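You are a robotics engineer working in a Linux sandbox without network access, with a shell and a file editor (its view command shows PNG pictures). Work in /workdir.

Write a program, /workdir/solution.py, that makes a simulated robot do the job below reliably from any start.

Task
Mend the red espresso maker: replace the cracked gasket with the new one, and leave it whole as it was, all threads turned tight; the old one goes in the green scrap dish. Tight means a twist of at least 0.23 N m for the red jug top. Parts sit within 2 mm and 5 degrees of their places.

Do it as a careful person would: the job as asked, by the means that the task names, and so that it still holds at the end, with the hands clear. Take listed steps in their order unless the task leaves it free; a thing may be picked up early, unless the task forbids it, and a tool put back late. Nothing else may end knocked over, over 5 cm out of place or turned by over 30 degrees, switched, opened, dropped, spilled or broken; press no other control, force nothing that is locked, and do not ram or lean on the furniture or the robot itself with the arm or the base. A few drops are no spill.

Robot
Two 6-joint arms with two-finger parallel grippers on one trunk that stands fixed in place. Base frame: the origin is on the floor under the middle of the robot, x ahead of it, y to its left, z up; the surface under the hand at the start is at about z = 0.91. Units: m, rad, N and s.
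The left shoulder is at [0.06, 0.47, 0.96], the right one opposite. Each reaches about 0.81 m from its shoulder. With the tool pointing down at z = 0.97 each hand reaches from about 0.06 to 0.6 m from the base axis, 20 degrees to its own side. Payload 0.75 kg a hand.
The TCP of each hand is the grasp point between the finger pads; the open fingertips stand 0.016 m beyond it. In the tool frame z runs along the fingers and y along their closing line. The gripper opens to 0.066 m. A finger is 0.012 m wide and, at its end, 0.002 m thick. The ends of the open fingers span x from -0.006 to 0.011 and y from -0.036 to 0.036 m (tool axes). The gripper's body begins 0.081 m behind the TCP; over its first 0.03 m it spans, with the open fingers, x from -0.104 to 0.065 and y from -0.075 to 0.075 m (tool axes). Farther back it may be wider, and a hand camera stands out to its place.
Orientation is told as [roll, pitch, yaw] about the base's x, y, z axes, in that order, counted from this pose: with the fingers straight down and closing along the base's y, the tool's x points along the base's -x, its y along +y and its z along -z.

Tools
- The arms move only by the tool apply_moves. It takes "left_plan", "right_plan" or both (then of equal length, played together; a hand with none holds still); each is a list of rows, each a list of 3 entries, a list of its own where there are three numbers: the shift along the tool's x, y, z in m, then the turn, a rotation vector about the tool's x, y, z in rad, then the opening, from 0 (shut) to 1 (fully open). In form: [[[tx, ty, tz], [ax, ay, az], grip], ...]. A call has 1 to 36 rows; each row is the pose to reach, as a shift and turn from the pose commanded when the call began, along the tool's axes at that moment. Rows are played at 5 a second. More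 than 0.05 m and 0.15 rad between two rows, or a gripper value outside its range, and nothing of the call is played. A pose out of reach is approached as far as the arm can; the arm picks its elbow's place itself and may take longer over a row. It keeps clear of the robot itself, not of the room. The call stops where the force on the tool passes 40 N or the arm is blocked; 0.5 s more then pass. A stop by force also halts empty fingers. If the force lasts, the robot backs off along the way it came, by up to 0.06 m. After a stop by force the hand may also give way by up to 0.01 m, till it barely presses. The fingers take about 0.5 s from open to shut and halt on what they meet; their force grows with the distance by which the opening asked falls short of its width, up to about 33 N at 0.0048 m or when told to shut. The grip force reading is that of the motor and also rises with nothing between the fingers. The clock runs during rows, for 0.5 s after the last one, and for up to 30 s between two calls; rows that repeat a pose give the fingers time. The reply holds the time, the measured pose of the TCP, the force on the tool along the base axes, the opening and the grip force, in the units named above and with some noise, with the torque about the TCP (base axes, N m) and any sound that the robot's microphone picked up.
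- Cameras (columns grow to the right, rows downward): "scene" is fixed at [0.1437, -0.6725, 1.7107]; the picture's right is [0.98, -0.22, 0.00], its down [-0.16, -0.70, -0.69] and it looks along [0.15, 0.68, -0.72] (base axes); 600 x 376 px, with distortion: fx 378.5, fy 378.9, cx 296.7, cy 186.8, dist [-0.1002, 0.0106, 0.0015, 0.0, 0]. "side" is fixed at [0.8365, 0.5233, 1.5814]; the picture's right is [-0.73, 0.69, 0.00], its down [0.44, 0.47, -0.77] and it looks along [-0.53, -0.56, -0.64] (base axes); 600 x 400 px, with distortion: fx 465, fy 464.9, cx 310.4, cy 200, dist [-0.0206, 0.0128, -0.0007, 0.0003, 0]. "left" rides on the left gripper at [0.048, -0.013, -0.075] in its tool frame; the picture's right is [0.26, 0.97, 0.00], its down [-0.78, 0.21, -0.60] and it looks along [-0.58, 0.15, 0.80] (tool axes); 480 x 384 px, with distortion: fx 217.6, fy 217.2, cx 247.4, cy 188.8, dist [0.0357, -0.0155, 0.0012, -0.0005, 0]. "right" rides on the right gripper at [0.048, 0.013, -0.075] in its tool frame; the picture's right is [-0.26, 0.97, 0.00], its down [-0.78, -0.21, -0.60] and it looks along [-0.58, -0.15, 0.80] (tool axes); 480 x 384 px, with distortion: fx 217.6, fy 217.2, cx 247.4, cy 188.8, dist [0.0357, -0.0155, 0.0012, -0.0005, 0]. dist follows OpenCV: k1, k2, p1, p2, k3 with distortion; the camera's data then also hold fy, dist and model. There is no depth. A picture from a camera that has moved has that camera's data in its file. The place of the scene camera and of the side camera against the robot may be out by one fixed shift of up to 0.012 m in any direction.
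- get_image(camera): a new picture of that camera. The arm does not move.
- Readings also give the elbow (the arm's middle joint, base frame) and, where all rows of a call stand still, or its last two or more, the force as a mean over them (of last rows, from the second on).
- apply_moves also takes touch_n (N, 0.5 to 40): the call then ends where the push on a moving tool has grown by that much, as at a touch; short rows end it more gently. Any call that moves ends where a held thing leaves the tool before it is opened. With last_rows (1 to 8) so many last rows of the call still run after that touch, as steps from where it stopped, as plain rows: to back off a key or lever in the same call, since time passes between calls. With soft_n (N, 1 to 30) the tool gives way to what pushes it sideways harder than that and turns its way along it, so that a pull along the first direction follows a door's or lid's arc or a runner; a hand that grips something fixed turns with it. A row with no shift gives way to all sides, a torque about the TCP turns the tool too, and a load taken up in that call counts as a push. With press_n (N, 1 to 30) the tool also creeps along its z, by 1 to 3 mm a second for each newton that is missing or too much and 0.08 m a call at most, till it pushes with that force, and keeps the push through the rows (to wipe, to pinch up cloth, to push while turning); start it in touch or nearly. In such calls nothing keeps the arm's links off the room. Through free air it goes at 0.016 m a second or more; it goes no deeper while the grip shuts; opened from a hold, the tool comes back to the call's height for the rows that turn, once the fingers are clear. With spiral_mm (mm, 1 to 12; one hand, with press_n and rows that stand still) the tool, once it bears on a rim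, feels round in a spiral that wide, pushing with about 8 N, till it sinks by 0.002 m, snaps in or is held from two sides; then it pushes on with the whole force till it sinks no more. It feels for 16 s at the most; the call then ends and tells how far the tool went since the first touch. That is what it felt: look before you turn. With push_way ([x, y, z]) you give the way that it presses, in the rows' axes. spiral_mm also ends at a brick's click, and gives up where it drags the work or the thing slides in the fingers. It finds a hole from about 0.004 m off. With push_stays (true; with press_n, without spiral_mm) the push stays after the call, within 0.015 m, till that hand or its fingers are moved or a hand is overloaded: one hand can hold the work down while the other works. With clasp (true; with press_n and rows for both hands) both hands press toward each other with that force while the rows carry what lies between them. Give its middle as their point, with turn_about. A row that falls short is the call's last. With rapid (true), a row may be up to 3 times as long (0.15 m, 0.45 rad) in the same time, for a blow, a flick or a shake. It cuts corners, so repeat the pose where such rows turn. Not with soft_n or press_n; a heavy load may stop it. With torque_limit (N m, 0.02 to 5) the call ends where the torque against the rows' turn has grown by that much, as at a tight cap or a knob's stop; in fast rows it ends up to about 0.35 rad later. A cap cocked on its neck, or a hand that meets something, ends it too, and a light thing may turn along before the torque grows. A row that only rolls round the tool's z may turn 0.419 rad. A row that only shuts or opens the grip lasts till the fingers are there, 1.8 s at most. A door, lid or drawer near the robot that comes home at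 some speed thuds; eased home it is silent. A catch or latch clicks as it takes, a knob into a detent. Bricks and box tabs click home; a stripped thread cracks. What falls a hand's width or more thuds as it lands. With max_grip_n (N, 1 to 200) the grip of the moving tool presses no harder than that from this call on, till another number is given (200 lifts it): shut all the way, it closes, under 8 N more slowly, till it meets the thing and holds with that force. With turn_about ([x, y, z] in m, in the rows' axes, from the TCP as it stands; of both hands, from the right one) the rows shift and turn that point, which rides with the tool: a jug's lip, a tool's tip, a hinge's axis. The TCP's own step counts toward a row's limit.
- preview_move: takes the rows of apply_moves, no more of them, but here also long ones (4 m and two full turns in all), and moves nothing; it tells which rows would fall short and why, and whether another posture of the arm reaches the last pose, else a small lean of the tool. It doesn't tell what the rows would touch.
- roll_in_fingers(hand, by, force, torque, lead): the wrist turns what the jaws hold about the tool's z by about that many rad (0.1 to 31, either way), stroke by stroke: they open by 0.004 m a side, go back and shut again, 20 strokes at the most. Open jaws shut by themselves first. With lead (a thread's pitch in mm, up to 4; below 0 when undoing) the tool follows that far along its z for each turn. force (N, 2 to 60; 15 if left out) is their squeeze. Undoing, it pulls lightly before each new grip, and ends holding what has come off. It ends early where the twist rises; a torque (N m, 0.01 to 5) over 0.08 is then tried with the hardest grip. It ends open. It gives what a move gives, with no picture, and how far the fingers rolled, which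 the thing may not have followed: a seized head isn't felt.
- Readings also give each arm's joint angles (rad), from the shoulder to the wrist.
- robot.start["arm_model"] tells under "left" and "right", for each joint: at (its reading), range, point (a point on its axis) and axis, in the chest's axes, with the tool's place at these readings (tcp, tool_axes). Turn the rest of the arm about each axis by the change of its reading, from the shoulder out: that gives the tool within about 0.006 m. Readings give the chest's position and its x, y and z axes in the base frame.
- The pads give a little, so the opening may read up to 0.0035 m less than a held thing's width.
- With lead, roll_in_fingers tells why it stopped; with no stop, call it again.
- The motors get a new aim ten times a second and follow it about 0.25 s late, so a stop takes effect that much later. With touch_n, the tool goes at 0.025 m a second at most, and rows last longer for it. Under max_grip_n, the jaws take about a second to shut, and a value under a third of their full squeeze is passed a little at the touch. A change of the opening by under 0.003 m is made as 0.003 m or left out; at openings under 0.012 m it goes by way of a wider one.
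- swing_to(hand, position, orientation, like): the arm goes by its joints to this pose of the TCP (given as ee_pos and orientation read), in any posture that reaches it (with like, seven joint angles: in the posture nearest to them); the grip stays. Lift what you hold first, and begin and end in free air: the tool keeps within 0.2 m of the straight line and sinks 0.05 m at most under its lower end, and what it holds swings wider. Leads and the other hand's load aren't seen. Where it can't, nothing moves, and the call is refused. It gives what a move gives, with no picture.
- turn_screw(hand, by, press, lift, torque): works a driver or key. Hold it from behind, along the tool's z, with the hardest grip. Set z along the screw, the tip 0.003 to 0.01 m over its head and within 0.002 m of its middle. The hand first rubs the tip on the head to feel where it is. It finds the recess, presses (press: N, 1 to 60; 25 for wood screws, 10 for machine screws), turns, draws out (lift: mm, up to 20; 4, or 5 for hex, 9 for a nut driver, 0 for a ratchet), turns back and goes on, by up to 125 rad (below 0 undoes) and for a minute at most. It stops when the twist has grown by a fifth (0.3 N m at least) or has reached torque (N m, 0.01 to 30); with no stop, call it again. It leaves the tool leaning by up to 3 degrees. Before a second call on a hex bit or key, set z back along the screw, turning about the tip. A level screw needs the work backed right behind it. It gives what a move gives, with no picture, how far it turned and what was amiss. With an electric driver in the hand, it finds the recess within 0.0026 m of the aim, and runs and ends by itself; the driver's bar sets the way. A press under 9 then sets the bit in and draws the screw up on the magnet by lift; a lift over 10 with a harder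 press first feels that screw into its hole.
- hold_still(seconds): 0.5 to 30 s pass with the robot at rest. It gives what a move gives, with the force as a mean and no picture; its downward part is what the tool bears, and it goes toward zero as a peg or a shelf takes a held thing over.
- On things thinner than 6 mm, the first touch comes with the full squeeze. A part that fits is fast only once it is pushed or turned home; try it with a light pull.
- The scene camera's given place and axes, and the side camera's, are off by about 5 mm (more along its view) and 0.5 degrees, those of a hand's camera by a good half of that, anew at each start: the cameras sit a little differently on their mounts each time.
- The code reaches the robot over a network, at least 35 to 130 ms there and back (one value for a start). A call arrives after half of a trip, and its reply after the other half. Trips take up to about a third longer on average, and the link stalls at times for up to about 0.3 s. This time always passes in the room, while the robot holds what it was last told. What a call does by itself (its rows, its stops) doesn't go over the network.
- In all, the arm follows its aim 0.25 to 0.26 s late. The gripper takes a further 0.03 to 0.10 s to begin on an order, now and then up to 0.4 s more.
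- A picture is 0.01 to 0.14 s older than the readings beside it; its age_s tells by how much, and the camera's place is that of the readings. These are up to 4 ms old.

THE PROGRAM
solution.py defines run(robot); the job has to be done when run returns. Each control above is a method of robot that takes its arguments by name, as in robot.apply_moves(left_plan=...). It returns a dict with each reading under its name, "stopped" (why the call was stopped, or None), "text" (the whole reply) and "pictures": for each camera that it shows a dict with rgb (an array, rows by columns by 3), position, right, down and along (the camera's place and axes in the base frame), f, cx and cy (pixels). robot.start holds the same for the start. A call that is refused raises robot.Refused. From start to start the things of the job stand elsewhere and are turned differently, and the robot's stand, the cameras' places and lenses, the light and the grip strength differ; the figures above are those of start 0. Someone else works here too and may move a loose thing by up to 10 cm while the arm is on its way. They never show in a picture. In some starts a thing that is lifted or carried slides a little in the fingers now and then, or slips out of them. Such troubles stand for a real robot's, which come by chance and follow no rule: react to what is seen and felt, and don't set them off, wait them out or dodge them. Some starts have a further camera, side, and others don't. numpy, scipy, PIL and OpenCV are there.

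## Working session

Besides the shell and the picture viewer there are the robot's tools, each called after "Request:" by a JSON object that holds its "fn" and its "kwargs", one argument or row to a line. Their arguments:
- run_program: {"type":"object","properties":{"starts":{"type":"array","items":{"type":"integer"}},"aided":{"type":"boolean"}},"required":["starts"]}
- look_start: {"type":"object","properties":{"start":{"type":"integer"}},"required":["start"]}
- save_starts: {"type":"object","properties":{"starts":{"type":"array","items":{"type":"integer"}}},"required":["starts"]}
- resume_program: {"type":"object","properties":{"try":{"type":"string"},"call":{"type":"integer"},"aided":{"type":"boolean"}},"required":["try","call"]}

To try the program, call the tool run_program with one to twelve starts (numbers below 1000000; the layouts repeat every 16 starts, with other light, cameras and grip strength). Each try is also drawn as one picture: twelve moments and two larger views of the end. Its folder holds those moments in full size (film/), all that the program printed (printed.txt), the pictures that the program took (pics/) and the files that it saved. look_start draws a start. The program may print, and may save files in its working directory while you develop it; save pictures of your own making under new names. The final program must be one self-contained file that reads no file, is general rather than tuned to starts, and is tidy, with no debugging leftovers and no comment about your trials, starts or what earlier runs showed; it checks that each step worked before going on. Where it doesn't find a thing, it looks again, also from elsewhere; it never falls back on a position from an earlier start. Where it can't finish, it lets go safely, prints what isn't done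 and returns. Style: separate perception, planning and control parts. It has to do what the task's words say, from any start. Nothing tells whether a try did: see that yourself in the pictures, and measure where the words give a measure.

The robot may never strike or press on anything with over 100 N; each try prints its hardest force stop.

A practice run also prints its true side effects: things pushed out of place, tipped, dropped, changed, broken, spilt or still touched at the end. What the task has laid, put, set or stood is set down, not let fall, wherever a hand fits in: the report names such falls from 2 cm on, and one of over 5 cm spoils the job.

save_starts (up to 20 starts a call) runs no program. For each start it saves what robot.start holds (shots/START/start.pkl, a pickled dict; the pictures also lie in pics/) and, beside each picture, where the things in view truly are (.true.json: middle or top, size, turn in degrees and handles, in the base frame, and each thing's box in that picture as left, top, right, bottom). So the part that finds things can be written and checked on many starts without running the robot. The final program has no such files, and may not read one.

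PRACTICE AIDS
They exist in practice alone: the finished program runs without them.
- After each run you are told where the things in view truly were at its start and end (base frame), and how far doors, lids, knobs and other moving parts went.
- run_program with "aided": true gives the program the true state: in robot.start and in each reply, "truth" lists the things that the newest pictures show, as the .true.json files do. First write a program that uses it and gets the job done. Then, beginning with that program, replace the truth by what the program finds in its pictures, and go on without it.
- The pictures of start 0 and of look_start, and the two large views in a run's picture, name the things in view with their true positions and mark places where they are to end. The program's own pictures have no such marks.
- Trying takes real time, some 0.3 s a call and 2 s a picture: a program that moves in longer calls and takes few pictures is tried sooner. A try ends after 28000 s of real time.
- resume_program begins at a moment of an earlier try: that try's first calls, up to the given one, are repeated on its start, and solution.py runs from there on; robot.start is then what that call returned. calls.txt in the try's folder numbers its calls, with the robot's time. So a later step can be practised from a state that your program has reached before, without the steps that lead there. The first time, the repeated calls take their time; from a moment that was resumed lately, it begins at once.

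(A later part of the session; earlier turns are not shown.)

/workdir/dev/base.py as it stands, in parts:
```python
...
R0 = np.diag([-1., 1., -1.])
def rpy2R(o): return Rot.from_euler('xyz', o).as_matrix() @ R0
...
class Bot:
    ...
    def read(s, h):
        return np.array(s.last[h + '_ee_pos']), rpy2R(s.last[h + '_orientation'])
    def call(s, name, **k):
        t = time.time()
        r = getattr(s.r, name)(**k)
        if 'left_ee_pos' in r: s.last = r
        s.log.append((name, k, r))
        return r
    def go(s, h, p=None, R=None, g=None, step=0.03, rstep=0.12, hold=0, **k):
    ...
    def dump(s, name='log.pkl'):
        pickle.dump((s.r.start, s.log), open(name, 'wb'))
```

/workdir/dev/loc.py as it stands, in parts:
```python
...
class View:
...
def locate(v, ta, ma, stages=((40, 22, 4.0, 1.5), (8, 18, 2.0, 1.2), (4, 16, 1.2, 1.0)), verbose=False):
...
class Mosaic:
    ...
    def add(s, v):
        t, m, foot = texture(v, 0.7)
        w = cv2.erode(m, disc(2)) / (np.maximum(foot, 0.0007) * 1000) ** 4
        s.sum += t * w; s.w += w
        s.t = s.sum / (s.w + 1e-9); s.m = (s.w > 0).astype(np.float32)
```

View /workdir/pics/m.png

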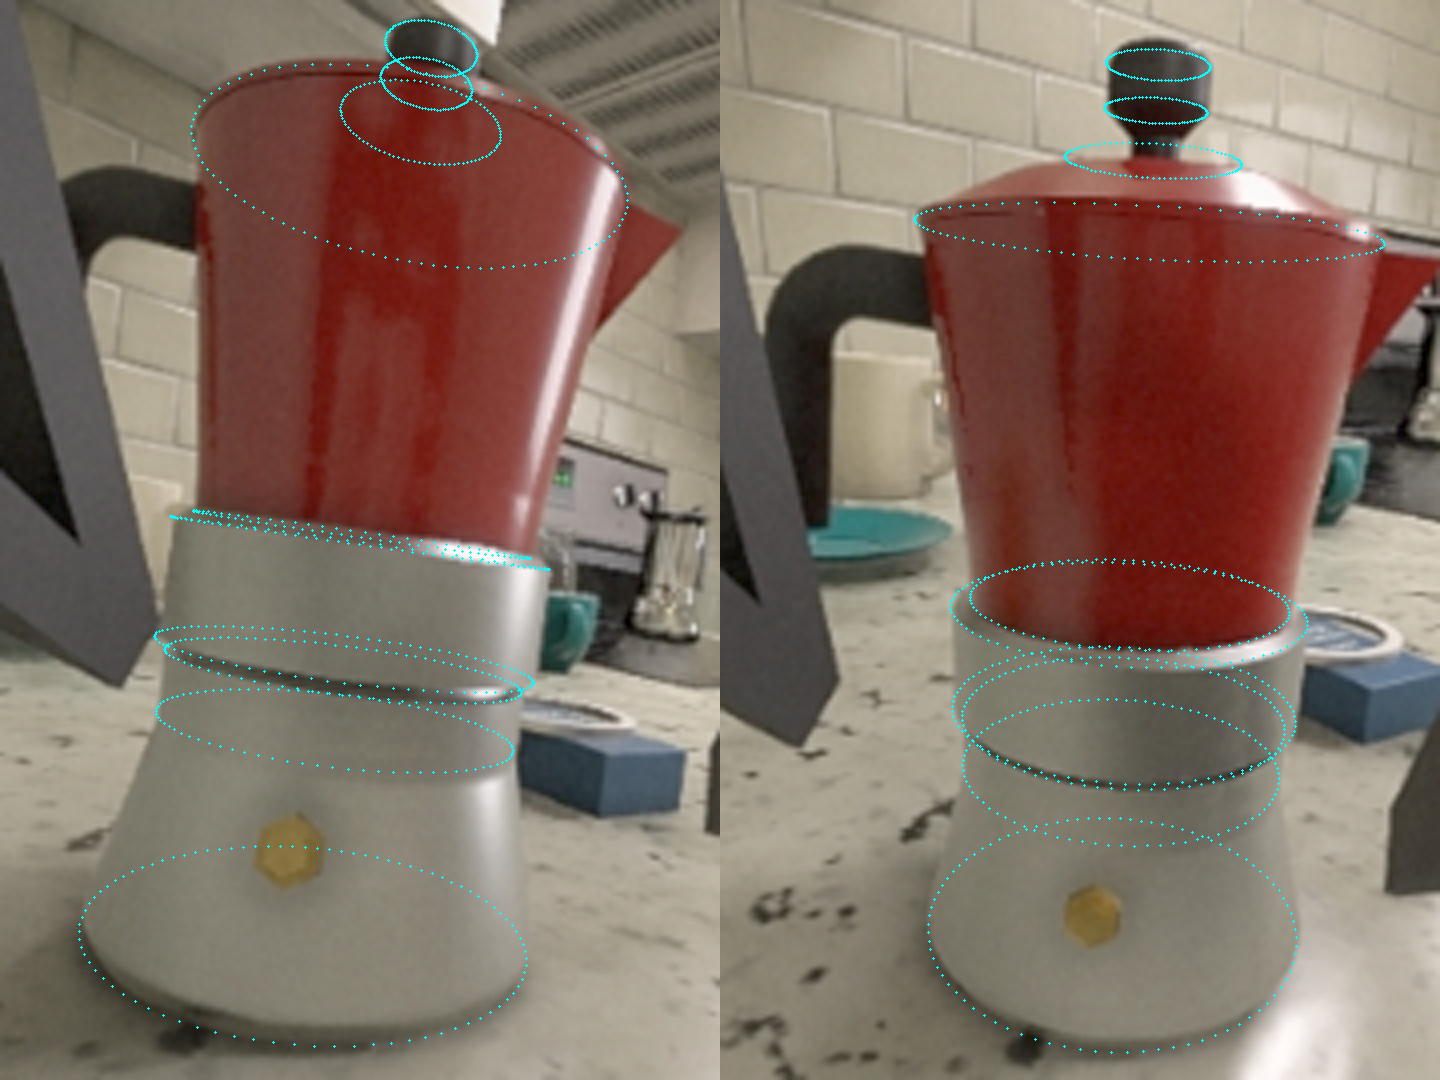

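```bash
cd /workdir; cat > dev/kin.py <<'EOF'
import numpy as np, cv2, math
from scipy.spatial.transform import Rotation as Rot
def rv(v): return cv2.Rodrigues(np.asarray(v, float))[0]
def logR(R): return Rot.from_matrix(R).as_rotvec()
def ortho_fix(R):
    u, _, vt = np.linalg.svd(R); return u @ vt
J6 = [0, 1, 3, 4, 5, 6]
class Kin:
    def __init__(s, start, hand):
        m = start['arm_model'][hand]
        s.at = np.array(m['at'])[J6]
        s.axis = np.array(m['axis'])[J6]; s.axis /= np.linalg.norm(s.axis, axis=1)[:, None]
        o = np.array(start['chest position'])
        s.point = np.array(m['point'])[J6] + o
        s.tcp = np.array(m['tcp']) + o
        s.axes = ortho_fix(np.array(m['tool_axes']).T)
        s.range = np.array(m['range'])[J6]
    def fk(s, q, jac=False):
        R = np.eye(3); t = np.zeros(3); A = []; P = []
        for a, p, d in zip(s.axis, s.point, q - s.at):
            A.append(R @ a); P.append(R @ p + t)
            r = rv(a * d); t = t + R @ (p - r @ p); R = R @ r
        p = R @ s.tcp + t
        if not jac: return p, R @ s.axes
        A = np.array(A); P = np.array(P)
        return p, R @ s.axes, np.vstack([np.cross(A, p - P).T, A.T])
    def ik(s, p, R, q):
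        q = np.array(q, float)
        for _ in range(60):
            p1, R1, J = s.fk(q, True)
            e = np.r_[p - p1, 0.2 * logR(R @ R1.T)]; J[3:] *= 0.2
            if np.linalg.norm(e) < 1e-6: break
            d = np.linalg.solve(J.T @ J + 1e-5 * np.eye(6), J.T @ e)
            q = np.clip(q + d * min(1, 0.3 / np.abs(d).max()), s.range[:, 0], s.range[:, 1])
        return q, np.linalg.norm(e)
EOF
cat > dev/t4.py <<'EOF'
import sys,pickle,time; sys.path.insert(0,'/workdir/dev')
from kin import *
from base import rpy2R
st,log=pickle.load(open('/workdir/runs/002_start0/log.pkl','rb'))
K={h:Kin(st,h) for h in('left','right')}
for n,k,r in log:
    if n=='apply_moves':
        h='left' if 'left_plan' in k else 'right'
        q=np.array(r[h+'_joint angles'])[J6]
        p,R=K[h].fk(q)
        print(h,q,((p-r[h+'_ee_pos'])*1000).round(1),np.degrees(logR(R@rpy2R(r[h+'_orientation']).T)).round(2))
for s in range(16):
    st=pickle.load(open(f'/workdir/shots/{s}/start.pkl','rb'))
    for h in('left','right'):
        P=np.array(st['arm_model'][h]['point']); 
        pic=st['pictures'][h]; R=rpy2R(st[h+'_orientation'])
        print(s,h,P[1],np.linalg.norm(P[3]-P[1]).round(4),np.linalg.norm(P[5]-P[3]).round(4),np.linalg.norm(st['arm_model'][h]['tcp']-P[5]).round(4),(R.T@(pic['position']-st[h+'_ee_pos'])).round(4),(R.T@pic['along']).round(3),pic['f'],pic['cx'],pic['cy'],st[h+'_opening'],st[h+'_joint angles'])
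EOF
python3 dev/t4.py
```

```text
left [0.84  0.096 1.175 0.003 1.873 0.   ] [ 0.1 -0.  -0.4] [0.08 0.06 0.  ]
left [0.841 0.527 0.614 0.003 1.997 0.002] [0.6 0.2 0.1] [-0.04 -0.06  0.1 ]
left [0.841 0.421 0.92  0.003 1.829 0.   ] [ 0.3 -0.1 -0.5] [0.08 0.06 0.01]
left [ 0.836 -0.047  1.639  0.002  1.274 -0.007] [ 0.1  0.3 -0.1] [ 0.02  0.05 -0.04]
left [ 8.40e-01 -1.69e-01  2.10e+00 -2.00e-03  6.30e-01  3.00e-03] [ 0.3 -0.1 -0.1] [ 0.05 -0.07 -0.01]
left [ 0.838 -0.183  2.356  0.087  0.065 -0.087] [-0.3 -0.1  0.2] [-0.01 -0.03 -0.02]
left [0.84  0.056 1.36  0.002 1.719 0.002] [-0.3 -0.2  0.1] [-0.01 -0.01 -0.08]
right [ 0.855  0.808  0.318 -0.009  2.012  0.005] [ 0.2 -0.2 -0.2] [0.06 0.02 0.07]
right [ 0.857  0.909  0.379 -0.01   1.862  0.005] [-0.2 -0.2  0.3] [-0.04 -0.01  0.01]
right [ 0.857  0.915  0.374 -0.01   1.859  0.005] [-0.2 -0.2  0.2] [-0.04 -0.01  0.01]
0 left [0.06 0.47 0.  ] 0.3058 0.2999 0.1997 [ 0.0472 -0.013  -0.0745] [-0.577  0.151  0.803] 217.6 247.4 188.8 0.066 [0.855, 0.005, 0.0, 1.26, 0.0, 1.887, 0.855]
0 right [ 0.06 -0.47  0.  ] 0.3058 0.3 0.1998 [ 0.0485  0.0125 -0.0748] [-0.578 -0.152  0.802] 217.6 247.4 188.8 0.066 [0.0, -0.337, 0.0, 1.583, -0.002, 1.901, 0.002]
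1 left [0.06 0.47 0.  ] 0.3059 0.3 0.1997 [ 0.0487 -0.0125 -0.0743] [-0.577  0.153  0.802] 217.6 247.4 188.8 0.066 [0.637, -0.148, 0.0, 1.342, 0.002, 1.955, 0.632]
1 right [ 0.06 -0.47  0.  ] 0.3058 0.3001 0.1998 [ 0.0483  0.0131 -0.0749] [-0.577 -0.151  0.803] 217.6 247.4 188.8 0.066 [0.0, -0.337, 0.0, 1.583, -0.002, 1.901, 0.0]
2 left [0.06 0.47 0.  ] 0.3058 0.3 0.1997 [ 0.0477 -0.0132 -0.0745] [-0.576  0.155  0.803] 217.6 247.4 188.8 0.066 [0.627, -0.236, 0.0, 1.518, -0.002, 1.866, 0.625]
2 right [ 0.06 -0.47  0.  ] 0.3058 0.2999 0.1997 [ 0.0481  0.0127 -0.0748] [-0.576 -0.151  0.804] 217.6 247.4 188.8 0.066 [0.0, -0.337, 0.0, 1.585, -0.002, 1.901, -0.003]
3 left [0.06 0.47 0.  ] 0.3058 0.3 0.1997 [ 0.0483 -0.0127 -0.0746] [-0.578  0.153  0.802] 217.6 247.4 188.8 0.0661 [0.386, -0.209, 0.0, 1.494, 0.0, 1.866, 0.384]
3 right [ 0.06 -0.47  0.  ] 0.3059 0.3 0.1997 [ 0.0483  0.013  -0.0743] [-0.577 -0.153  0.802] 217.6 247.4 188.8 0.0661 [0.0, -0.337, 0.0, 1.583, -0.002, 1.901, -0.003]
4 left [0.06 0.47 0.  ] 0.3059 0.3001 0.1997 [ 0.0479 -0.013  -0.0744] [-0.577  0.152  0.802] 217.6 247.4 188.8 0.0661 [-0.033, -0.258, 0.0, 1.541, 0.0, 1.868, -0.033]
4 right [ 0.06 -0.47  0.  ] 0.3059 0.3 0.1997 [ 0.0479  0.0124 -0.0748] [-0.576 -0.152  0.803] 217.6 247.4 188.8 0.0661 [0.0, -0.335, 0.0, 1.583, -0.002, 1.901, 0.0]
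5 left [0.06 0.47 0.  ] 0.3059 0.3 0.1997 [ 0.0479 -0.0125 -0.0749] [-0.575  0.153  0.803] 217.6 247.4 188.8 0.066 [1.038, 0.195, 0.0, 0.935, 0.0, 2.021, 1.037]
5 right [ 0.06 -0.47  0.  ] 0.3058 0.3 0.1997 [ 0.048   0.0129 -0.0746] [-0.576 -0.153  0.803] 217.6 247.4 188.8 0.066 [1.052, 0.384, 0.0, 0.728, 0.0, 2.042, 1.051]
6 left [0.06 0.47 0.  ] 0.3058 0.3 0.1997 [ 0.0483 -0.0133 -0.0747] [-0.578  0.152  0.802] 217.6 247.4 188.8 0.0659 [0.34, -0.353, 0.0, 1.419, 0.002, 2.08, 0.337]
6 right [ 0.06 -0.47  0.  ] 0.3059 0.3 0.1997 [ 0.048   0.0126 -0.0741] [-0.578 -0.154  0.801] 217.6 247.4 188.8 0.0659 [-0.002, -0.335, 0.0, 1.585, 0.0, 1.901, 0.002]
7 left [0.06 0.47 0.  ] 0.3059 0.3 0.1997 [ 0.0487 -0.0133 -0.0745] [-0.576  0.153  0.803] 217.6 247.4 188.8 0.066 [0.634, -0.147, 0.0, 1.323, 0.0, 1.976, 0.632]
7 right [ 0.06 -0.47  0.  ] 0.3059 0.2999 0.1997 [ 0.0487  0.0127 -0.0745] [-0.577 -0.151  0.803] 217.6 247.4 188.8 0.066 [0.0, -0.337, 0.0, 1.583, 0.002, 1.901, 0.002]
8 left [0.06 0.47 0.  ] 0.3058 0.3 0.1997 [ 0.0482 -0.0123 -0.0749] [-0.577  0.153  0.802] 217.6 247.4 188.8 0.066 [0.234, -0.143, 0.0, 1.428, 0.0, 1.868, 0.234]
8 right [ 0.06 -0.47  0.  ] 0.3058 0.3 0.1997 [ 0.0479  0.013  -0.075 ] [-0.576 -0.151  0.803] 217.6 247.4 188.8 0.066 [-0.002, -0.337, 0.0, 1.583, 0.002, 1.901, 0.0]
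9 left [0.06 0.47 0.  ] 0.3058 0.3 0.1997 [ 0.0479 -0.0125 -0.0748] [-0.577  0.153  0.802] 217.6 247.4 188.8 0.066 [0.635, -0.168, 0.0, 1.454, -0.002, 1.866, 0.635]
9 right [ 0.06 -0.47  0.  ] 0.3059 0.3 0.1997 [ 0.0478  0.0132 -0.0746] [-0.577 -0.153  0.803] 217.6 247.4 188.8 0.066 [0.0, -0.335, 0.0, 1.583, 0.0, 1.901, -0.003]
10 left [0.06 0.47 0.  ] 0.3058 0.3 0.1997 [ 0.0485 -0.0132 -0.0741] [-0.577  0.152  0.803] 217.6 247.4 188.8 0.066 [0.853, -0.042, 0.0, 1.314, 0.002, 1.878, 0.853]
10 right [ 0.06 -0.47  0.  ] 0.3058 0.3 0.1998 [ 0.0484  0.0125 -0.0747] [-0.576 -0.153  0.803] 217.6 247.4 188.8 0.066 [-0.002, -0.337, 0.0, 1.583, 0.002, 1.901, -0.003]
11 left [0.06 0.47 0.  ] 0.3058 0.3 0.1997 [ 0.0486 -0.0124 -0.0744] [-0.577  0.151  0.802] 217.6 247.4 188.8 0.0659 [0.183, -0.33, 0.0, 1.606, 0.002, 1.876, 0.18]
11 right [ 0.06 -0.47  0.  ] 0.3058 0.3 0.1998 [ 0.0483  0.013  -0.0746] [-0.578 -0.153  0.802] 217.6 247.4 188.8 0.0659 [-0.002, -0.337, 0.0, 1.585, 0.002, 1.901, -0.003]
12 left [0.06 0.47 0.  ] 0.3059 0.3001 0.1997 [ 0.0479 -0.0131 -0.0747] [-0.577  0.151  0.803] 217.6 247.4 188.8 0.0659 [-0.002, -0.335, 0.0, 1.585, 0.0, 1.902, -0.003]
12 right [ 0.06 -0.47  0.  ] 0.3059 0.2999 0.1998 [ 0.0485  0.0128 -0.0746] [-0.576 -0.154  0.803] 217.6 247.4 188.8 0.0659 [-0.925, -0.246, 0.0, 1.555, 0.0, 1.861, -0.927]
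13 left [0.06 0.47 0.  ] 0.3059 0.3 0.1998 [ 0.0477 -0.0127 -0.0745] [-0.575  0.153  0.804] 217.6 247.4 188.8 0.0661 [0.855, -0.002, 0.0, 1.265, 0.003, 1.885, 0.853]
13 right [ 0.06 -0.47  0.  ] 0.3059 0.3 0.1997 [ 0.0483  0.0127 -0.0745] [-0.576 -0.152  0.803] 217.6 247.4 188.8 0.0661 [0.0, -0.335, 0.0, 1.583, 0.002, 1.901, -0.005]
14 left [0.06 0.47 0.  ] 0.3059 0.3 0.1997 [ 0.0488 -0.0131 -0.0746] [-0.577  0.152  0.802] 217.6 247.4 188.8 0.0661 [0.852, -0.08, 0.0, 1.36, 0.0, 1.873, 0.85]
14 right [ 0.06 -0.47  0.  ] 0.3059 0.2999 0.1997 [ 0.0484  0.0127 -0.0748] [-0.577 -0.154  0.802] 217.6 247.4 188.8 0.0661 [0.0, -0.335, 0.0, 1.583, 0.0, 1.901, -0.002]
15 left [0.06 0.47 0.  ] 0.3058 0.3 0.1997 [ 0.0489 -0.0128 -0.0745] [-0.575  0.152  0.804] 217.6 247.4 188.8 0.066 [0.649, -0.087, 0.0, 1.367, 0.002, 1.873, 0.649]
15 right [ 0.06 -0.47  0.  ] 0.3058 0.2999 0.1997 [ 0.0482  0.0127 -0.0746] [-0.575 -0.152  0.804] 217.6 247.4 188.8 0.066 [0.0, -0.337, 0.0, 1.583, -0.002, 1.901, -0.003]
```

```bash
cd /workdir; cat > dev/e2.py <<'EOF'
def run(robot):
    b = Bot(robot)
    K = {h: Kin(robot.start, h) for h in ('left', 'right')}
    def q(h): return np.array(b.last[h + '_joint angles'])[J6]
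    def rep(h, tag=''):
        qc, e = K[h].ik(*b.cmd[h], q(h))
        print(tag, h, 't=%.1f' % b.last['clock'], 'qc', qc.round(3), 'dq', ((q(h) - qc) * 1000).round(1), 'dp', ((b.read(h)[0] - b.cmd[h][0]) * 1000).round(1), b.last[h + '_force'], b.last['stopped'])
    for h, p, az in (('left', [0.42, 0.33, 1.06], -0.4), ('right', [0.40, -0.2, 1.03], 0.7)):
        r = b.call('swing_to', hand=h, position=p, orientation=[0, 0, az]); b.cmd[h] = (np.array(p), rpy2R([0, 0, az])); rep(h, 'swing')
        for yaw in (0, -0.8, -1.6, -0.8, 0, 0.8, 1.6, 0):
            b.go(h, R=rpy2R([0, 0, az + yaw]), rstep=0.3, hold=1); rep(h, 'yaw'); b.call('get_image', camera=h)
        for g in (0.75, 0.5, 0.25, 0.0, 1):
            b.go(h, g=g, hold=2); b.call('get_image', camera=h)
    h = 'right'
    q0, _ = K[h].ik(*b.cmd[h], q(h))
    for j in range(6):
        for d in (8, 16, 24, 32, 24, 16, 8, 0, -8, -16, -24, -32, -16, 0):
            qq = q0.copy(); qq[j] += d / 1000
            b.go(h, *K[h].fk(qq)); rep(h, 'j%d %d' % (j, d))
    for k in range(3):
        b.call('hold_still', seconds=3); rep(h, 'hold')
    for p, o in (([0.36, -0.15, 0.97], [0, -0.6, 0.8]), ([0.36, -0.15, 0.97], [0, -1.0, 0.8]), ([0.34, -0.05, 0.98], [0, -1.0, 1.0]), ([0.34, -0.3, 1.1], [0, 0, 0.5]), ([0.45, -0.35, 1.1], [0.3, 0, 0.3]), ([0.45, -0.35, 1.1], [-0.3, 0, 0.3])):
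        b.go(h, p, rpy2R(o), hold=1); rep(h); b.call('get_image', camera=h)
    b.dump()
EOF
cat dev/base.py dev/kin.py dev/e2.py > solution.py
```

```text
(no output)
```

Request:
{"fn": "run_program", "kwargs": {
  "starts": [0]
}}

```text
start 0: the program ran to its end; ended at 134 s after 153 calls; force stops 0; side effects: none; picture: runs/003_start0/film.png
truly, at the start (base frame, m): two-cup boiler middle [0.379, 0.115, 0.939], turned -136.0 degrees; new gasket middle [0.442, -0.023, 0.932], turned -96.0 degrees; red jug top middle [0.387, 0.123, 1.013], turned -136.0 degrees; scrap top [0.485, 0.299, 0.914], turned 148.0 degrees; green scrap dish middle [0.485, 0.299, 0.919], turned 148.0 degrees; spares box middle [0.442, -0.023, 0.92], turned -96.0 degrees; kitchen scale tare button middle [0.664, 0.185, 0.929], slid to -0.0 (shut 0.0, open 0.002)
truly, at the end (base frame, m): two-cup boiler middle [0.379, 0.115, 0.939], turned -136.0 degrees; new gasket middle [0.442, -0.023, 0.932], turned -96.0 degrees; red jug top middle [0.387, 0.123, 1.013], turned -136.0 degrees; scrap top [0.485, 0.299, 0.914], turned 148.0 degrees; green scrap dish middle [0.485, 0.299, 0.919], turned 148.0 degrees; espresso cup middle [0.645, -0.27, 0.938], turned 150.0 degrees; pantry cupboard drawer middle [0.54, 0.285, 0.781], slid to 0.0 (shut 0.0, open 0.475); kitchen scale tare button middle [0.664, 0.185, 0.929], slid to -0.0 (shut 0.0, open 0.002); espresso cup middle [0.75, -0.28, 0.938], turned 110.0 degrees; kitchen scale middle [0.75, 0.24, 0.919], turned -90.0 degrees; spares box middle [0.442, -0.023, 0.92], turned -96.0 degrees; saucer middle [0.68, -0.09, 0.918], turned -90.0 degrees; top cutlery unit drawer middle [0.54, -0.148, 0.78], slid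 to 0.0 (shut 0.0, open 0.475); teaspoon middle [0.73, -0.175, 0.917], turned 5.0 degrees; saucer middle [0.7, 0.05, 0.918], turned -90.0 degrees
truly, parts that move: kitchen scale tare button slides from 0 (shut) to 2 (open) mm: -0 at the start, -0 to -0 on the way, -0 at the end; pantry cupboard drawer slides from 0 (shut) to 475 (open) mm: 0 at the start, 0 to 0 on the way, 0 at the end; top cutlery unit drawer slides from 0 (shut) to 475 (open) mm: 0 at the start, 0 to 0 on the way, 0 at the end; second cutlery unit drawer slides from 0 (shut) to 475 (open) mm: 0 at the start, 0 to 0 on the way, 0 at the end
right t=105.1 qc [ 0.672  0.259  1.329 -0.     1.555 -0.021] dq [-1.5 13.2 11.4  3.  -7.1  4.4] dp [-0.1  0.1 -9.3] [-2.1, -0.6, -0.8] None
j5 0 right t=105.9 qc [ 0.672  0.259  1.329 -0.     1.555 -0.029] dq [-1.5 13.2 11.4  0.  -2.1  5.4] dp [-0.4 -1.2 -9. ] [-4.6, -3.0, -4.2] None
j5 -8 right t=106.7 qc [ 0.672  0.259  1.329 -0.     1.555 -0.037] dq [-1.5 13.2 10.4  0.  -0.1  9.4] dp [-0.4 -1.2 -8.8] [-2.1, -0.1, -0.6] None
j5 -16 right t=107.5 qc [ 0.672  0.259  1.329 -0.     1.555 -0.045] dq [-1.5 13.2 10.4 -2.  -0.1  5.4] dp [-0.2 -1.3 -8.8] [0.0, 0.9, 0.3] None
j5 -24 right t=108.3 qc [ 0.672  0.259  1.329 -0.     1.555 -0.053] dq [-1.5 13.2  8.4  0.   1.9  1.4] dp [-0.8 -1.  -8.4] [-6.2, -4.4, -3.1] None
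j5 -32 right t=109.1 qc [ 0.672  0.259  1.329 -0.     1.555 -0.061] dq [ 0.5 13.2  8.4 -2.   1.9  7.4] dp [-0.9 -0.8 -8.2] [-1.8, -2.4, 0.0] None
j5 -16 right t=109.9 qc [ 0.672  0.259  1.329 -0.     1.555 -0.045] dq [ 0.5 13.2  8.4 -3.   1.9 -1.6] dp [-0.8 -0.8 -8.1] [-2.4, -2.7, -0.5] None
j5 0 right t=110.7 qc [ 0.672  0.259  1.329 -0.     1.555 -0.029] dq [ 0.5 13.2  6.4 -2.   3.9 -3.6] dp [-0.8 -0.7 -7.9] [-5.6, -4.5, -3.6] None
hold right t=114.3 qc [ 0.672  0.259  1.329 -0.     1.555 -0.029] dq [ 0.5 15.2  3.4  0.   3.9 -3.6] dp [-0.5 -0.4 -7.3] [-5.1, -3.3, -2.7] None
hold right t=117.9 qc [ 0.672  0.259  1.329 -0.     1.555 -0.029] dq [ 0.5 15.2  3.4  0.   3.9 -1.6] dp [-0.4 -0.3 -7.2] [-1.6, -0.6, -0.4] None
hold right t=121.5 qc [ 0.672  0.259  1.329 -0.     1.555 -0.029] dq [ 0.5 15.2  1.4  0.   4.9 -1.6] dp [-0.4 -0.3 -7.3] [-1.3, -1.5, -1.7] None
 right t=123.5 qc [ 0.824 -0.019  2.024 -0.027  0.538  0.042] dq [-2.2 38.3 -8.1  0.6 10.   2.1] dp [  1.3  -0.1 -14.7] [5.7, 4.8, -0.9] None
 right t=125.2 qc [ 0.829 -0.081  2.32   0.249 -0.099 -0.233] dq [  -9.1   27.1  -50.7 -610.2  143.   612.2] dp [  0.8  -1.5 -13.6] [4.9, 5.3, -0.2] None
 right t=126.9 qc [ 0.974  0.091  2.064  2.079  0.025 -2.094] dq [   -9.2    15.4   -38.1 -1729.8    81.   1735.8] dp [  0.1  -2.9 -10.8] [-3.8, -5.3, -0.1] None
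 right t=129.8 qc [ 0.546 -0.098  1.551  0.     1.69   0.045] dq [  22.8   88.4 -113.   -16.   104.1   13.8] dp [5.6 9.2 4.3] [-4.6, -3.5, -5.3] None
 right t=131.7 qc [ 0.155  0.194  1.216  0.303  1.768 -0.091] dq [  36.7   88.7 -133.7  -40.7  110.    60.5] dp [6.1 7.4 0.4] [-8.8, -0.8, -5.7] None
 right t=133.8 qc [ 0.443  0.194  1.217 -0.303  1.767  0.088] dq [  14.4   94.3 -144.6  -23.3  116.   -31.7] dp [8.1 7.6 4.3] [0.9, 0.2, 1.4] None
```

```bash
cd /workdir; sed -e 's/qc \[[^]]*\]//' runs/003_start0/printed.txt | head -104 | cut -c1-130
```

```text
swing left t=1.4  dq [ 4.2  3.9 -2.5  2.   2.5  9.2] dp [-0.9 -1.9 -0.8] [1.0, -0.9, 3.4] None
yaw left t=2.4  dq [3.2 3.9 1.5 2.  2.5 6.2] dp [-0.8 -1.5 -1.4] [1.6, -1.2, 2.6] None
yaw left t=3.9  dq [3.2 4.  3.3 2.5 0.8 4.2] dp [-0.7 -0.7 -2.5] [1.2, -0.4, 2.4] None
yaw left t=5.4  dq [3.3 4.1 4.2 0.7 1.4 7.3] dp [-0.8 -0.6 -2.7] [-1.8, 0.8, -0.6] None
yaw left t=6.9  dq [ 1.2  4.   3.3  0.5  0.8 -7.8] dp [-0.6 -0.5 -2.9] [-2.1, 0.0, 0.1] None
yaw left t=8.4  dq [ 1.2  3.9  4.5  2.  -0.5 -0.8] dp [-0.9 -0.6 -3.2] [1.2, 0.2, 1.4] None
yaw left t=9.9  dq [ 1.3  5.8  4.6  1.5  0.7 -6.8] dp [-0.9 -0.4 -3.3] [-4.0, 1.4, -1.3] None
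yaw left t=11.4  dq [-0.6  7.8  4.6  1.2  1.2 -5.7] dp [-0.3  0.  -4.2] [-3.1, 1.5, -1.7] None
yaw left t=13.5  dq [-0.8  7.9  4.5  0.  -0.5  7.2] dp [ 0.1  0.  -4.2] [-1.1, 0.6, -0.4] None
swing right t=23.0  dq [-4.5  3.2 11.4  0.  10.9  1.4] dp [-2.4 -3.8 -4.7] [-5.6, -4.7, -2.3] None
yaw right t=24.0  dq [-3.5  5.2  8.4  0.  10.9  1.4] dp [-1.8 -3.1 -5.1] [-5.8, -4.5, -2.2] None
yaw right t=25.5  dq [-3.4  6.2  8.4 -0.5  2.1 -7.5] dp [-0.6 -1.8 -5.2] [-7.0, -5.7, -2.8] None
yaw right t=27.1  dq [-3.4  8.4  6.2  1.2  2.7 -6.5] dp [-0.6 -1.5 -5.3] [-2.0, -1.4, -0.8] None
yaw right t=28.8  dq [-1.4  8.2  6.4 -0.5  0.1  4.5] dp [-0.2 -1.3 -5.4] [-0.7, -1.7, -0.5] None
yaw right t=30.3  dq [-1.5  8.2  6.4 -2.  -3.1  6.4] dp [ 0.5 -1.  -5.4] [-4.0, -2.9, -2.6] None
yaw right t=31.8  dq [-1.6  8.3  6.3 -1.4  2.2  3.3] dp [-0.9 -1.3 -5.6] [-1.4, 0.0, 0.4] None
yaw right t=33.3  dq [-1.6  8.4  6.1 -1.2  2.8  1.3] dp [-1.  -1.2 -5.6] [-4.3, -3.4, -0.3] None
yaw right t=35.5  dq [-1.5  8.2  4.4  0.   3.9 -8.6] dp [-1.1 -0.9 -5.5] [-1.7, -3.0, -1.0] None
j0 8 right t=44.1  dq [-4.5 12.2  3.4  0.   3.9 -0.6] dp [ 0.7 -1.6 -5.5] [1.6, 0.8, 2.1] None
j0 16 right t=44.9  dq [-1.5 12.2  3.4  0.   3.9  1.4] dp [ 0.1 -0.6 -5.6] [-0.7, -0.9, 0.2] None
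j0 24 right t=45.7  dq [-4.5 12.2  3.4  2.   1.9  1.4] dp [ 0.7 -1.3 -5.8] [1.8, 0.9, 1.5] None
j0 32 right t=46.5  dq [-1.5 12.2  3.4  2.   1.9  3.4] dp [ 0.3 -0.7 -5.9] [-3.2, -1.8, -0.7] None
j0 24 right t=47.3  dq [ 2.5 12.2  3.4  2.   3.9  1.4] dp [-1.2  0.9 -6. ] [-3.9, -3.7, -1.6] None
j0 16 right t=48.1  dq [ 0.5 12.2  3.4  2.   3.9 -0.6] dp [-0.5 -0.  -5.7] [-0.3, -0.4, 0.9] None
j0 8 right t=48.9  dq [ 2.5 12.2  3.4  2.   3.9 -1.6] dp [-1.2  1.1 -5.8] [-5.3, -3.5, -2.0] None
j0 0 right t=49.7  dq [ 2.5 12.2  3.4  2.   3.9 -1.6] dp [-1.2  0.9 -5.9] [-0.3, 0.0, 1.2] None
j0 -8 right t=50.5  dq [ 1.5 12.2  3.4  2.   3.9 -1.6] dp [-1.2  0.6 -5.9] [-5.0, -4.2, -1.9] None
j0 -16 right t=51.3  dq [-1.5 12.2  3.4  2.   4.9 -1.6] dp [-1.  -0.2 -5.6] [1.5, 0.8, 1.9] None
j0 -24 right t=52.2  dq [ 3.5 12.2  3.4 -2.   4.9 -0.6] dp [-1.3  0.6 -5.9] [-0.4, 0.2, 0.9] None
j0 -32 right t=53.0  dq [ 1.5 12.2  3.4  2.   3.9 -1.6] dp [-1.1  0.3 -6. ] [-2.2, -1.1, -0.5] None
j0 -16 right t=53.8  dq [-2.5 12.2  3.4  0.  -2.1  1.4] dp [ 0.8 -0.4 -6.1] [-2.4, -2.5, -1.2] None
j0 0 right t=54.6  dq [-3.5 12.2  3.4  0.   3.9  1.4] dp [ 0.6 -0.7 -6.3] [-3.5, -2.7, -1.2] None
j1 8 right t=55.4  dq [-3.5  5.2  3.4  0.  -2.1  1.4] dp [ 0.5 -0.3 -2.8] [0.6, 0.0, 2.3] None
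j1 16 right t=56.1  dq [-1.5  1.2  3.4  0.  -2.1  1.4] dp [ 0.3 -0.7 -1.1] [0.9, -0.2, 2.6] None
j1 24 right t=56.9  dq [-1.5 -1.8 10.4  0.  -7.1  1.4] dp [-0.3 -0.9 -1.7] [-0.8, -1.3, 1.7] None
j1 32 right t=57.7  dq [-1.5  0.2 10.4  0.  -7.1  1.4] dp [-0.5 -1.  -3.3] [-1.8, -1.8, 0.3] None
j1 24 right t=58.5  dq [-1.5  8.2  8.4  0.  -0.1  1.4] dp [-0.5 -1.1 -6.2] [-7.1, -6.2, -4.0] None
j1 16 right t=59.3  dq [-1.5 16.2  6.4  0.   1.9  1.4] dp [-0.  -0.9 -9.4] [0.1, -0.6, 0.3] None
j1 8 right t=60.1  dq [-1.5 24.2  6.4  0.   1.9  1.4] dp [  0.4  -0.4 -12.8] [-0.3, -0.9, -2.5] None
j1 0 right t=60.9  dq [ 0.5 32.2  6.4 -2.  -0.1  3.4] dp [  0.7   0.3 -16.1] [4.3, 3.5, 1.3] None
j1 -8 right t=61.7  dq [ 0.5 40.2  3.4 -2.   4.9  3.4] dp [  0.4   0.3 -18.8] [-1.5, -1.0, -4.2] None
j1 -16 right t=62.5  dq [ 0.5 43.2  3.4 -2.   4.9  3.4] dp [  0.9   0.8 -20.1] [4.9, 3.6, -0.4] None
j1 -24 right t=63.3  dq [ 0.5 43.2  3.4 -2.   4.9  3.4] dp [  1.1   1.  -19.5] [5.1, 4.1, -0.1] None
j1 -32 right t=64.2  dq [ 0.5 44.2  3.4 -2.   4.9  3.4] dp [  1.3   1.2 -19.7] [4.0, 2.0, -2.1] None
j1 -16 right t=65.0  dq [ 0.5 26.2  3.4 -2.   3.9  3.4] dp [  0.5   0.5 -12.6] [0.7, 0.5, -1.1] None
j1 0 right t=65.8  dq [ 0.5 10.2  3.4  0.   1.9  3.4] dp [-0.6  0.  -5.8] [1.2, 1.1, 2.6] None
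j2 8 right t=66.6  dq [ 0.5 12.2  5.4  0.  -0.1  3.4] dp [-0.6 -0.3 -6.3] [2.7, 2.9, 2.5] None
j2 16 right t=67.4  dq [ 0.5 12.2 -0.6  0.  -0.1  3.4] dp [ 0.6  0.7 -4.2] [2.0, 2.4, 2.1] None
j2 24 right t=68.2  dq [ 0.5 12.2 -3.6  0.  -0.1  3.4] dp [ 0.9  0.9 -3.9] [2.1, 1.7, 2.5] None
j2 32 right t=69.0  dq [ 0.5 12.2 -2.6  0.  -0.1  3.4] dp [ 0.9  0.9 -3.7] [1.0, 1.4, 1.7] None
j2 24 right t=69.8  dq [ 0.5 12.2  5.4  0.   3.9  3.4] dp [-0.8 -0.5 -6.2] [-1.5, -2.7, -1.0] None
j2 16 right t=70.6  dq [ 0.5 12.2  9.4  0.   3.9  3.4] dp [-1.6 -1.2 -7.4] [-5.3, -5.2, -3.5] None
j2 8 right t=71.4  dq [ 0.5 12.2 16.4  0.   3.9  3.4] dp [-2.8 -2.1 -9.5] [-3.2, -1.4, -1.9] None
j2 0 right t=72.2  dq [ 0.5 12.2 13.4  0.  -0.1  3.4] dp [-1.5 -1.5 -9.2] [0.2, 0.0, 0.2] None
j2 -8 right t=73.0  dq [ 0.5 12.2 16.4  0.  -0.1  3.4] dp [-2.  -1.6 -9.6] [-5.1, -3.9, -3.9] None
j2 -16 right t=73.8  dq [-1.5 12.2 17.4  0.   1.9  3.4] dp [ -2.5  -2.1 -10.1] [-4.3, -2.2, -2.2] None
j2 -24 right t=74.6  dq [-1.5 12.2 16.4 -2.   1.9  3.4] dp [-1.7 -2.2 -9.8] [-4.3, -3.6, -2.8] None
j2 -32 right t=75.4  dq [-1.5 12.2  9.4 -2.   3.9  3.4] dp [-0.7 -1.4 -7.4] [-5.3, -4.0, -3.5] None
j2 -16 right t=76.2  dq [-1.5 12.2  6.4 -2.  -2.1  3.4] dp [ 0.3 -0.3 -7. ] [3.6, 2.8, 2.4] None
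j2 0 right t=77.0  dq [-1.5 12.2 -5.6  0.  -2.1  3.4] dp [ 1.8  1.1 -3.5] [2.2, 1.8, 0.9] None
j3 8 right t=77.8  dq [-1.5 12.2 -0.6 -6.  -2.1  3.4] dp [ 1.9 -0.4 -5. ] [2.4, 1.8, 2.3] None
j3 16 right t=78.6  dq [-1.5 12.2  3.4 -6.  -2.1  3.4] dp [ 1.2 -0.8 -6.2] [3.1, 3.0, 3.6] None
j3 24 right t=79.4  dq [-1.5 12.2  4.4 -5.  -2.1  3.4] dp [ 0.8 -1.  -6.4] [-0.5, 0.6, -0.6] None
j3 32 right t=80.2  dq [-1.5 12.2  4.4 -4.  -0.1  3.4] dp [ 0.7 -1.  -6.4] [-2.4, -1.2, -1.2] None
j3 24 right t=81.0  dq [-1.5 12.2  4.4  4.  -0.1  3.4] dp [-0.3  0.1 -6.4] [1.3, 0.8, 1.3] None
j3 16 right t=81.8  dq [-3.5 12.2  4.4  3.  -0.1 -1.6] dp [ 0.1 -0.3 -6.7] [4.3, 3.0, 2.6] None
j3 8 right t=82.6  dq [-3.5 12.2  4.4  2.  -0.1 -1.6] dp [-0.  -0.6 -6.7] [3.3, 1.9, 2.7] None
j3 0 right t=83.4  dq [-3.5 12.2  4.4  3.  -0.1 -1.6] dp [-0.1 -0.5 -6.9] [0.7, 1.1, 0.5] None
j3 -8 right t=84.2  dq [-3.5 12.2  6.4  5.  -0.1 -1.6] dp [-0.3 -0.1 -7. ] [0.6, 0.0, 0.5] None
j3 -16 right t=85.0  dq [-3.5 12.2  6.4  6.  -0.1 -1.6] dp [-0.6 -0.1 -7.3] [0.4, 0.8, 1.3] None
j3 -24 right t=85.9  dq [-3.5 12.2  6.4  5.  -0.1 -1.6] dp [-0.5  0.1 -7.2] [0.9, 0.8, 1.2] None
j3 -32 right t=86.7  dq [-3.5 12.2  6.4  4.  -0.1 -1.6] dp [-0.4 -0.4 -7.5] [-1.0, -1.3, 0.2] None
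j3 -16 right t=87.5  dq [-1.5 12.2  6.4  0.  -0.1 -0.6] dp [ 0.2 -0.7 -7.3] [-0.6, -0.7, 0.0] None
j3 0 right t=88.3  dq [-1.5 12.2  6.4  0.  -0.1 -0.6] dp [ 0.1 -0.8 -7.3] [1.6, 1.7, 1.1] None
j4 8 right t=89.1  dq [-1.5 13.2  6.4  0.  -8.1 -0.6] dp [ 1.3  0.2 -7.4] [1.8, 1.3, 0.4] None
j4 16 right t=89.9  dq [-1.5 12.2  8.4  0.  -0.1 -0.6] dp [ 0.  -0.7 -7.4] [-2.7, -1.3, -1.3] None
j4 24 right t=90.7  dq [-1.5 13.2  6.4  0.  -6.1 -0.6] dp [ 1.1  0.1 -7.5] [-0.1, -0.3, 1.3] None
j4 32 right t=91.5  dq [ -1.5  13.2   6.4   0.  -13.1  -0.6] dp [ 1.5  0.6 -7.8] [0.2, -0.1, -0.2] None
j4 24 right t=92.3  dq [-1.5 13.2  6.4  0.   1.9 -0.6] dp [-0.2 -1.4 -7.3] [-6.1, -4.5, -4.3] None
j4 16 right t=93.1  dq [-1.5 13.2  6.4  0.   1.9 -0.6] dp [ 0.1 -1.  -7.4] [1.4, 0.2, 1.7] None
j4 8 right t=93.9  dq [-1.5 13.2  6.4  0.   5.9 -0.6] dp [-0.6 -1.8 -7.5] [-0.4, -1.0, 1.0] None
j4 0 right t=94.7  dq [-1.5 13.2  6.4  0.   4.9 -0.6] dp [-0.6 -1.2 -7.3] [1.2, 0.9, 0.0] None
j4 -8 right t=95.5  dq [-1.5 13.2  6.4  0.   4.9 -0.6] dp [-0.7 -1.2 -7.6] [-0.6, -0.4, 0.4] None
j4 -16 right t=96.3  dq [-1.5 13.2  6.4  0.   3.9 -0.6] dp [-0.6 -1.4 -8. ] [-0.7, -0.6, -0.1] None
j4 -24 right t=97.1  dq [-1.5 13.2  6.4  0.   4.9 -0.6] dp [-0.6 -0.9 -7.6] [1.1, 0.8, 0.5] None
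j4 -32 right t=97.9  dq [-1.5 13.2  6.4  2.   5.9 -0.6] dp [-1.  -1.5 -7.7] [-0.2, 0.0, 1.2] None
j4 -16 right t=98.7  dq [ -1.5  13.2   6.4   0.  -10.1  -0.6] dp [ 1.4  0.4 -8. ] [1.4, 0.4, 1.3] None
j4 0 right t=99.5  dq [-1.5 13.2  8.4  2.  -9.1 -0.6] dp [ 0.9  0.4 -8. ] [0.5, 1.1, 0.6] None
j5 8 right t=100.3  dq [-1.5 13.2  8.4  2.  -5.1 -2.6] dp [ 0.6 -0.2 -8.1] [0.3, -0.2, -0.4] None
j5 16 right t=101.1  dq [-1.5 13.2  8.4  2.  -3.1 -9.6] dp [ 0.5 -0.3 -8.2] [-0.2, -0.9, -0.2] None
j5 24 right t=101.9  dq [ -1.5  13.2   8.4   2.   -3.1 -11.6] dp [ 0.2 -0.1 -8.2] [1.7, 1.4, 1.9] None
j5 32 right t=102.7  dq [-1.5 13.2  8.4  2.  -2.1 -5.6] dp [-0.4 -0.4 -8.1] [-2.7, -2.1, -1.5] None
j5 24 right t=103.5  dq [-1.5 13.2 11.4  2.  -7.1  3.4] dp [ 0.2 -0.3 -9.3] [3.8, 2.3, 2.0] None
j5 16 right t=104.3  dq [-1.5 13.2 11.4  2.  -7.1  3.4] dp [-0.  -0.1 -9.4] [-2.1, -0.7, -1.3] None
j5 8 right t=105.1  dq [-1.5 13.2 11.4  3.  -7.1  4.4] dp [-0.1  0.1 -9.3] [-2.1, -0.6, -0.8] None
j5 0 right t=105.9  dq [-1.5 13.2 11.4  0.  -2.1  5.4] dp [-0.4 -1.2 -9. ] [-4.6, -3.0, -4.2] None
j5 -8 right t=106.7  dq [-1.5 13.2 10.4  0.  -0.1  9.4] dp [-0.4 -1.2 -8.8] [-2.1, -0.1, -0.6] None
j5 -16 right t=107.5  dq [-1.5 13.2 10.4 -2.  -0.1  5.4] dp [-0.2 -1.3 -8.8] [0.0, 0.9, 0.3] None
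j5 -24 right t=108.3  dq [-1.5 13.2  8.4  0.   1.9  1.4] dp [-0.8 -1.  -8.4] [-6.2, -4.4, -3.1] None
j5 -32 right t=109.1  dq [ 0.5 13.2  8.4 -2.   1.9  7.4] dp [-0.9 -0.8 -8.2] [-1.8, -2.4, 0.0] None
j5 -16 right t=109.9  dq [ 0.5 13.2  8.4 -3.   1.9 -1.6] dp [-0.8 -0.8 -8.1] [-2.4, -2.7, -0.5] None
j5 0 right t=110.7  dq [ 0.5 13.2  6.4 -2.   3.9 -3.6] dp [-0.8 -0.7 -7.9] [-5.6, -4.5, -3.6] None
hold right t=114.3  dq [ 0.5 15.2  3.4  0.   3.9 -3.6] dp [-0.5 -0.4 -7.3] [-5.1, -3.3, -2.7] None
hold right t=117.9  dq [ 0.5 15.2  3.4  0.   3.9 -1.6] dp [-0.4 -0.3 -7.2] [-1.6, -0.6, -0.4] None
```

```bash
cd /workdir; cat > dev/t5.py <<'EOF'
import sys,pickle,time; sys.path.insert(0,'/workdir/dev')
from loc import *
from kin import Kin,J6
def load(run):
    st,log=pickle.load(open(f'/workdir/runs/{run}/log.pkl','rb'))
    V=[View(st['pictures'][c],c) for c in ('scene','side') if c in st['pictures']]
    last=st
    for n,k,r in log:
        if 'left_ee_pos' in r: last=r
        if n=='get_image' and k['camera'] in('left','right'):
            h=k['camera']; v=View(r['pictures'][h],h); v.q=np.array(last[h+'_joint angles'])[J6]; v.opening=last[h+'_opening']; v.truth=r.get('truth'); V.append(v)
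    return st,V
if __name__=='__main__':
    st,V=load('003_start0')
    V2=pickle.load(open('/tmp/V2.pkl','rb'))
    M=Mosaic()
    for v in V2: M.add(v)
    for v in V[2:]:
        n=locate(v,M.t,M.m); v.n=n
        print(v.name,v.q.round(2),v.opening,n,((v.p - v.p0) * 1000).round(1), np.degrees(logR(v.R @ v.R0.T)).round(2))
    pickle.dump(V,open('/tmp/V3.pkl','wb'))
EOF
python3 dev/t5.py
```

```text
left [ 0.37  0.09  1.46  0.    1.6  -0.02] 0.066 335 [ 1.3  3.  -2.8] [ 5.84 -3.33 -0.91]
left [ 0.37  0.09  1.46  0.    1.59 -0.83] 0.066 554 [-0.6  4.4  1.6] [ 5.68 -3.42 -0.95]
left [ 0.37  0.09  1.46  0.    1.59 -1.62] 0.066 333 [-0.8  6.7  4.6] [ 5.45 -3.36 -0.98]
left [ 0.37  0.09  1.46  0.    1.59 -0.84] 0.066 539 [-0.4  4.3  1.7] [ 5.67 -3.39 -0.97]
left [ 0.37  0.09  1.46  0.    1.59 -0.03] 0.066 328 [ 1.  3. -3.] [ 5.83 -3.32 -0.95]
left [0.37 0.1  1.46 0.   1.59 0.76] 0.066 402 [ 3.5  3.4 -6.2] [ 5.94 -3.11 -0.91]
left [0.37 0.1  1.46 0.   1.59 1.56] 0.066 173 [ 4.9  5.5 -5.9] [ 5.77 -2.95 -0.93]
left [ 0.37  0.1   1.46  0.    1.59 -0.02] 0.066 334 [ 1.   3.2 -2.8] [ 5.84 -3.3  -0.96]
left [ 0.37  0.1   1.46  0.    1.59 -0.03] 0.05 282 [ 1.   3.2 -2.6] [ 5.87 -3.3  -0.97]
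left [ 0.37  0.1   1.46  0.    1.59 -0.03] 0.033 223 [ 1.   3.  -2.6] [ 5.89 -3.29 -0.96]
left [ 0.37  0.1   1.46  0.    1.59 -0.03] 0.017 196 [ 1.2  2.8 -2.5] [ 5.93 -3.27 -0.97]
left [ 0.37  0.1   1.46  0.    1.59 -0.03] 0.0 288 [ 1.   3.1 -2.6] [ 5.88 -3.31 -1.  ]
left [ 0.37  0.1   1.46  0.    1.59 -0.03] 0.066 327 [ 1.   3.1 -2.8] [ 5.87 -3.32 -0.98]
right [ 0.67  0.26  1.34  0.    1.57 -0.03] 0.066 418 [ 3.1 -1.2  8.8] [0.66 1.6  2.02]
right [0.67 0.26 1.34 0.   1.56 0.76] 0.066 268 [0.6 1.8 9.2] [0.48 1.61 2.02]
right [0.67 0.27 1.34 0.   1.56 1.56] 0.066 202 [1.  5.6 8.3] [0.37 1.66 2.  ]
right [0.67 0.27 1.34 0.   1.56 0.78] 0.066 267 [0.6 2.2 8.9] [0.45 1.6  2.02]
right [ 0.67  0.27  1.34 -0.    1.55 -0.02] 0.066 407 [ 2.9 -1.1  8.6] [0.61 1.57 2.03]
right [ 0.67  0.27  1.34 -0.    1.56 -0.83] 0.066 428 [ 6.9 -1.7  7.4] [0.72 1.7  2.06]
right [ 0.67  0.27  1.34 -0.    1.56 -1.63] 0.066 242 [10.   0.9  5.9] [0.75 1.86 2.08]
right [ 0.67  0.27  1.33  0.    1.56 -0.04] 0.066 412 [ 3.1 -1.2  8.9] [0.65 1.6  2.04]
right [ 0.67  0.27  1.33  0.    1.56 -0.04] 0.05 341 [ 3.1 -1.2  8.8] [0.67 1.59 2.04]
right [ 0.67  0.27  1.33  0.    1.56 -0.04] 0.033 282 [ 3.  -1.   8.7] [0.62 1.58 2.04]
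right [ 0.67  0.27  1.33  0.    1.56 -0.04] 0.017 229 [ 3.  -1.   8.7] [0.62 1.57 2.04]
right [ 0.67  0.27  1.33  0.    1.56 -0.04] 0.0 263 [ 3.  -1.1  8.8] [0.63 1.58 2.03]
right [ 0.67  0.27  1.33  0.    1.56 -0.04] 0.066 413 [ 3.  -1.1  8.8] [0.62 1.58 2.05]
right [ 0.82  0.02  2.02 -0.03  0.55  0.04] 0.066 148 [ 1.1 -3.   2.7] [-0.72  0.42  1.07]
right [ 0.82 -0.05  2.27 -0.36  0.04  0.38] 0.066 178 [ 0.1 -2.7 -1.8] [-1.6  -0.53  0.18]
right [ 0.96  0.11  2.03  0.35  0.11 -0.36] 0.066 166 [ 3.6 -2.9  0.5] [-0.88 -0.35  0.59]
right [ 0.57 -0.01  1.44 -0.02  1.79  0.06] 0.066 428 [ 1.  -0.2  9.5] [0.88 1.66 2.21]
right [ 0.19  0.28  1.08  0.26  1.88 -0.03] 0.066 353 [ 1.5 -2.1  9.5] [1.54 0.55 2.37]
right [ 0.46  0.29  1.07 -0.33  1.88  0.06] 0.066 151 [0.9 0.7 9.4] [0.78 2.34 1.99]
```

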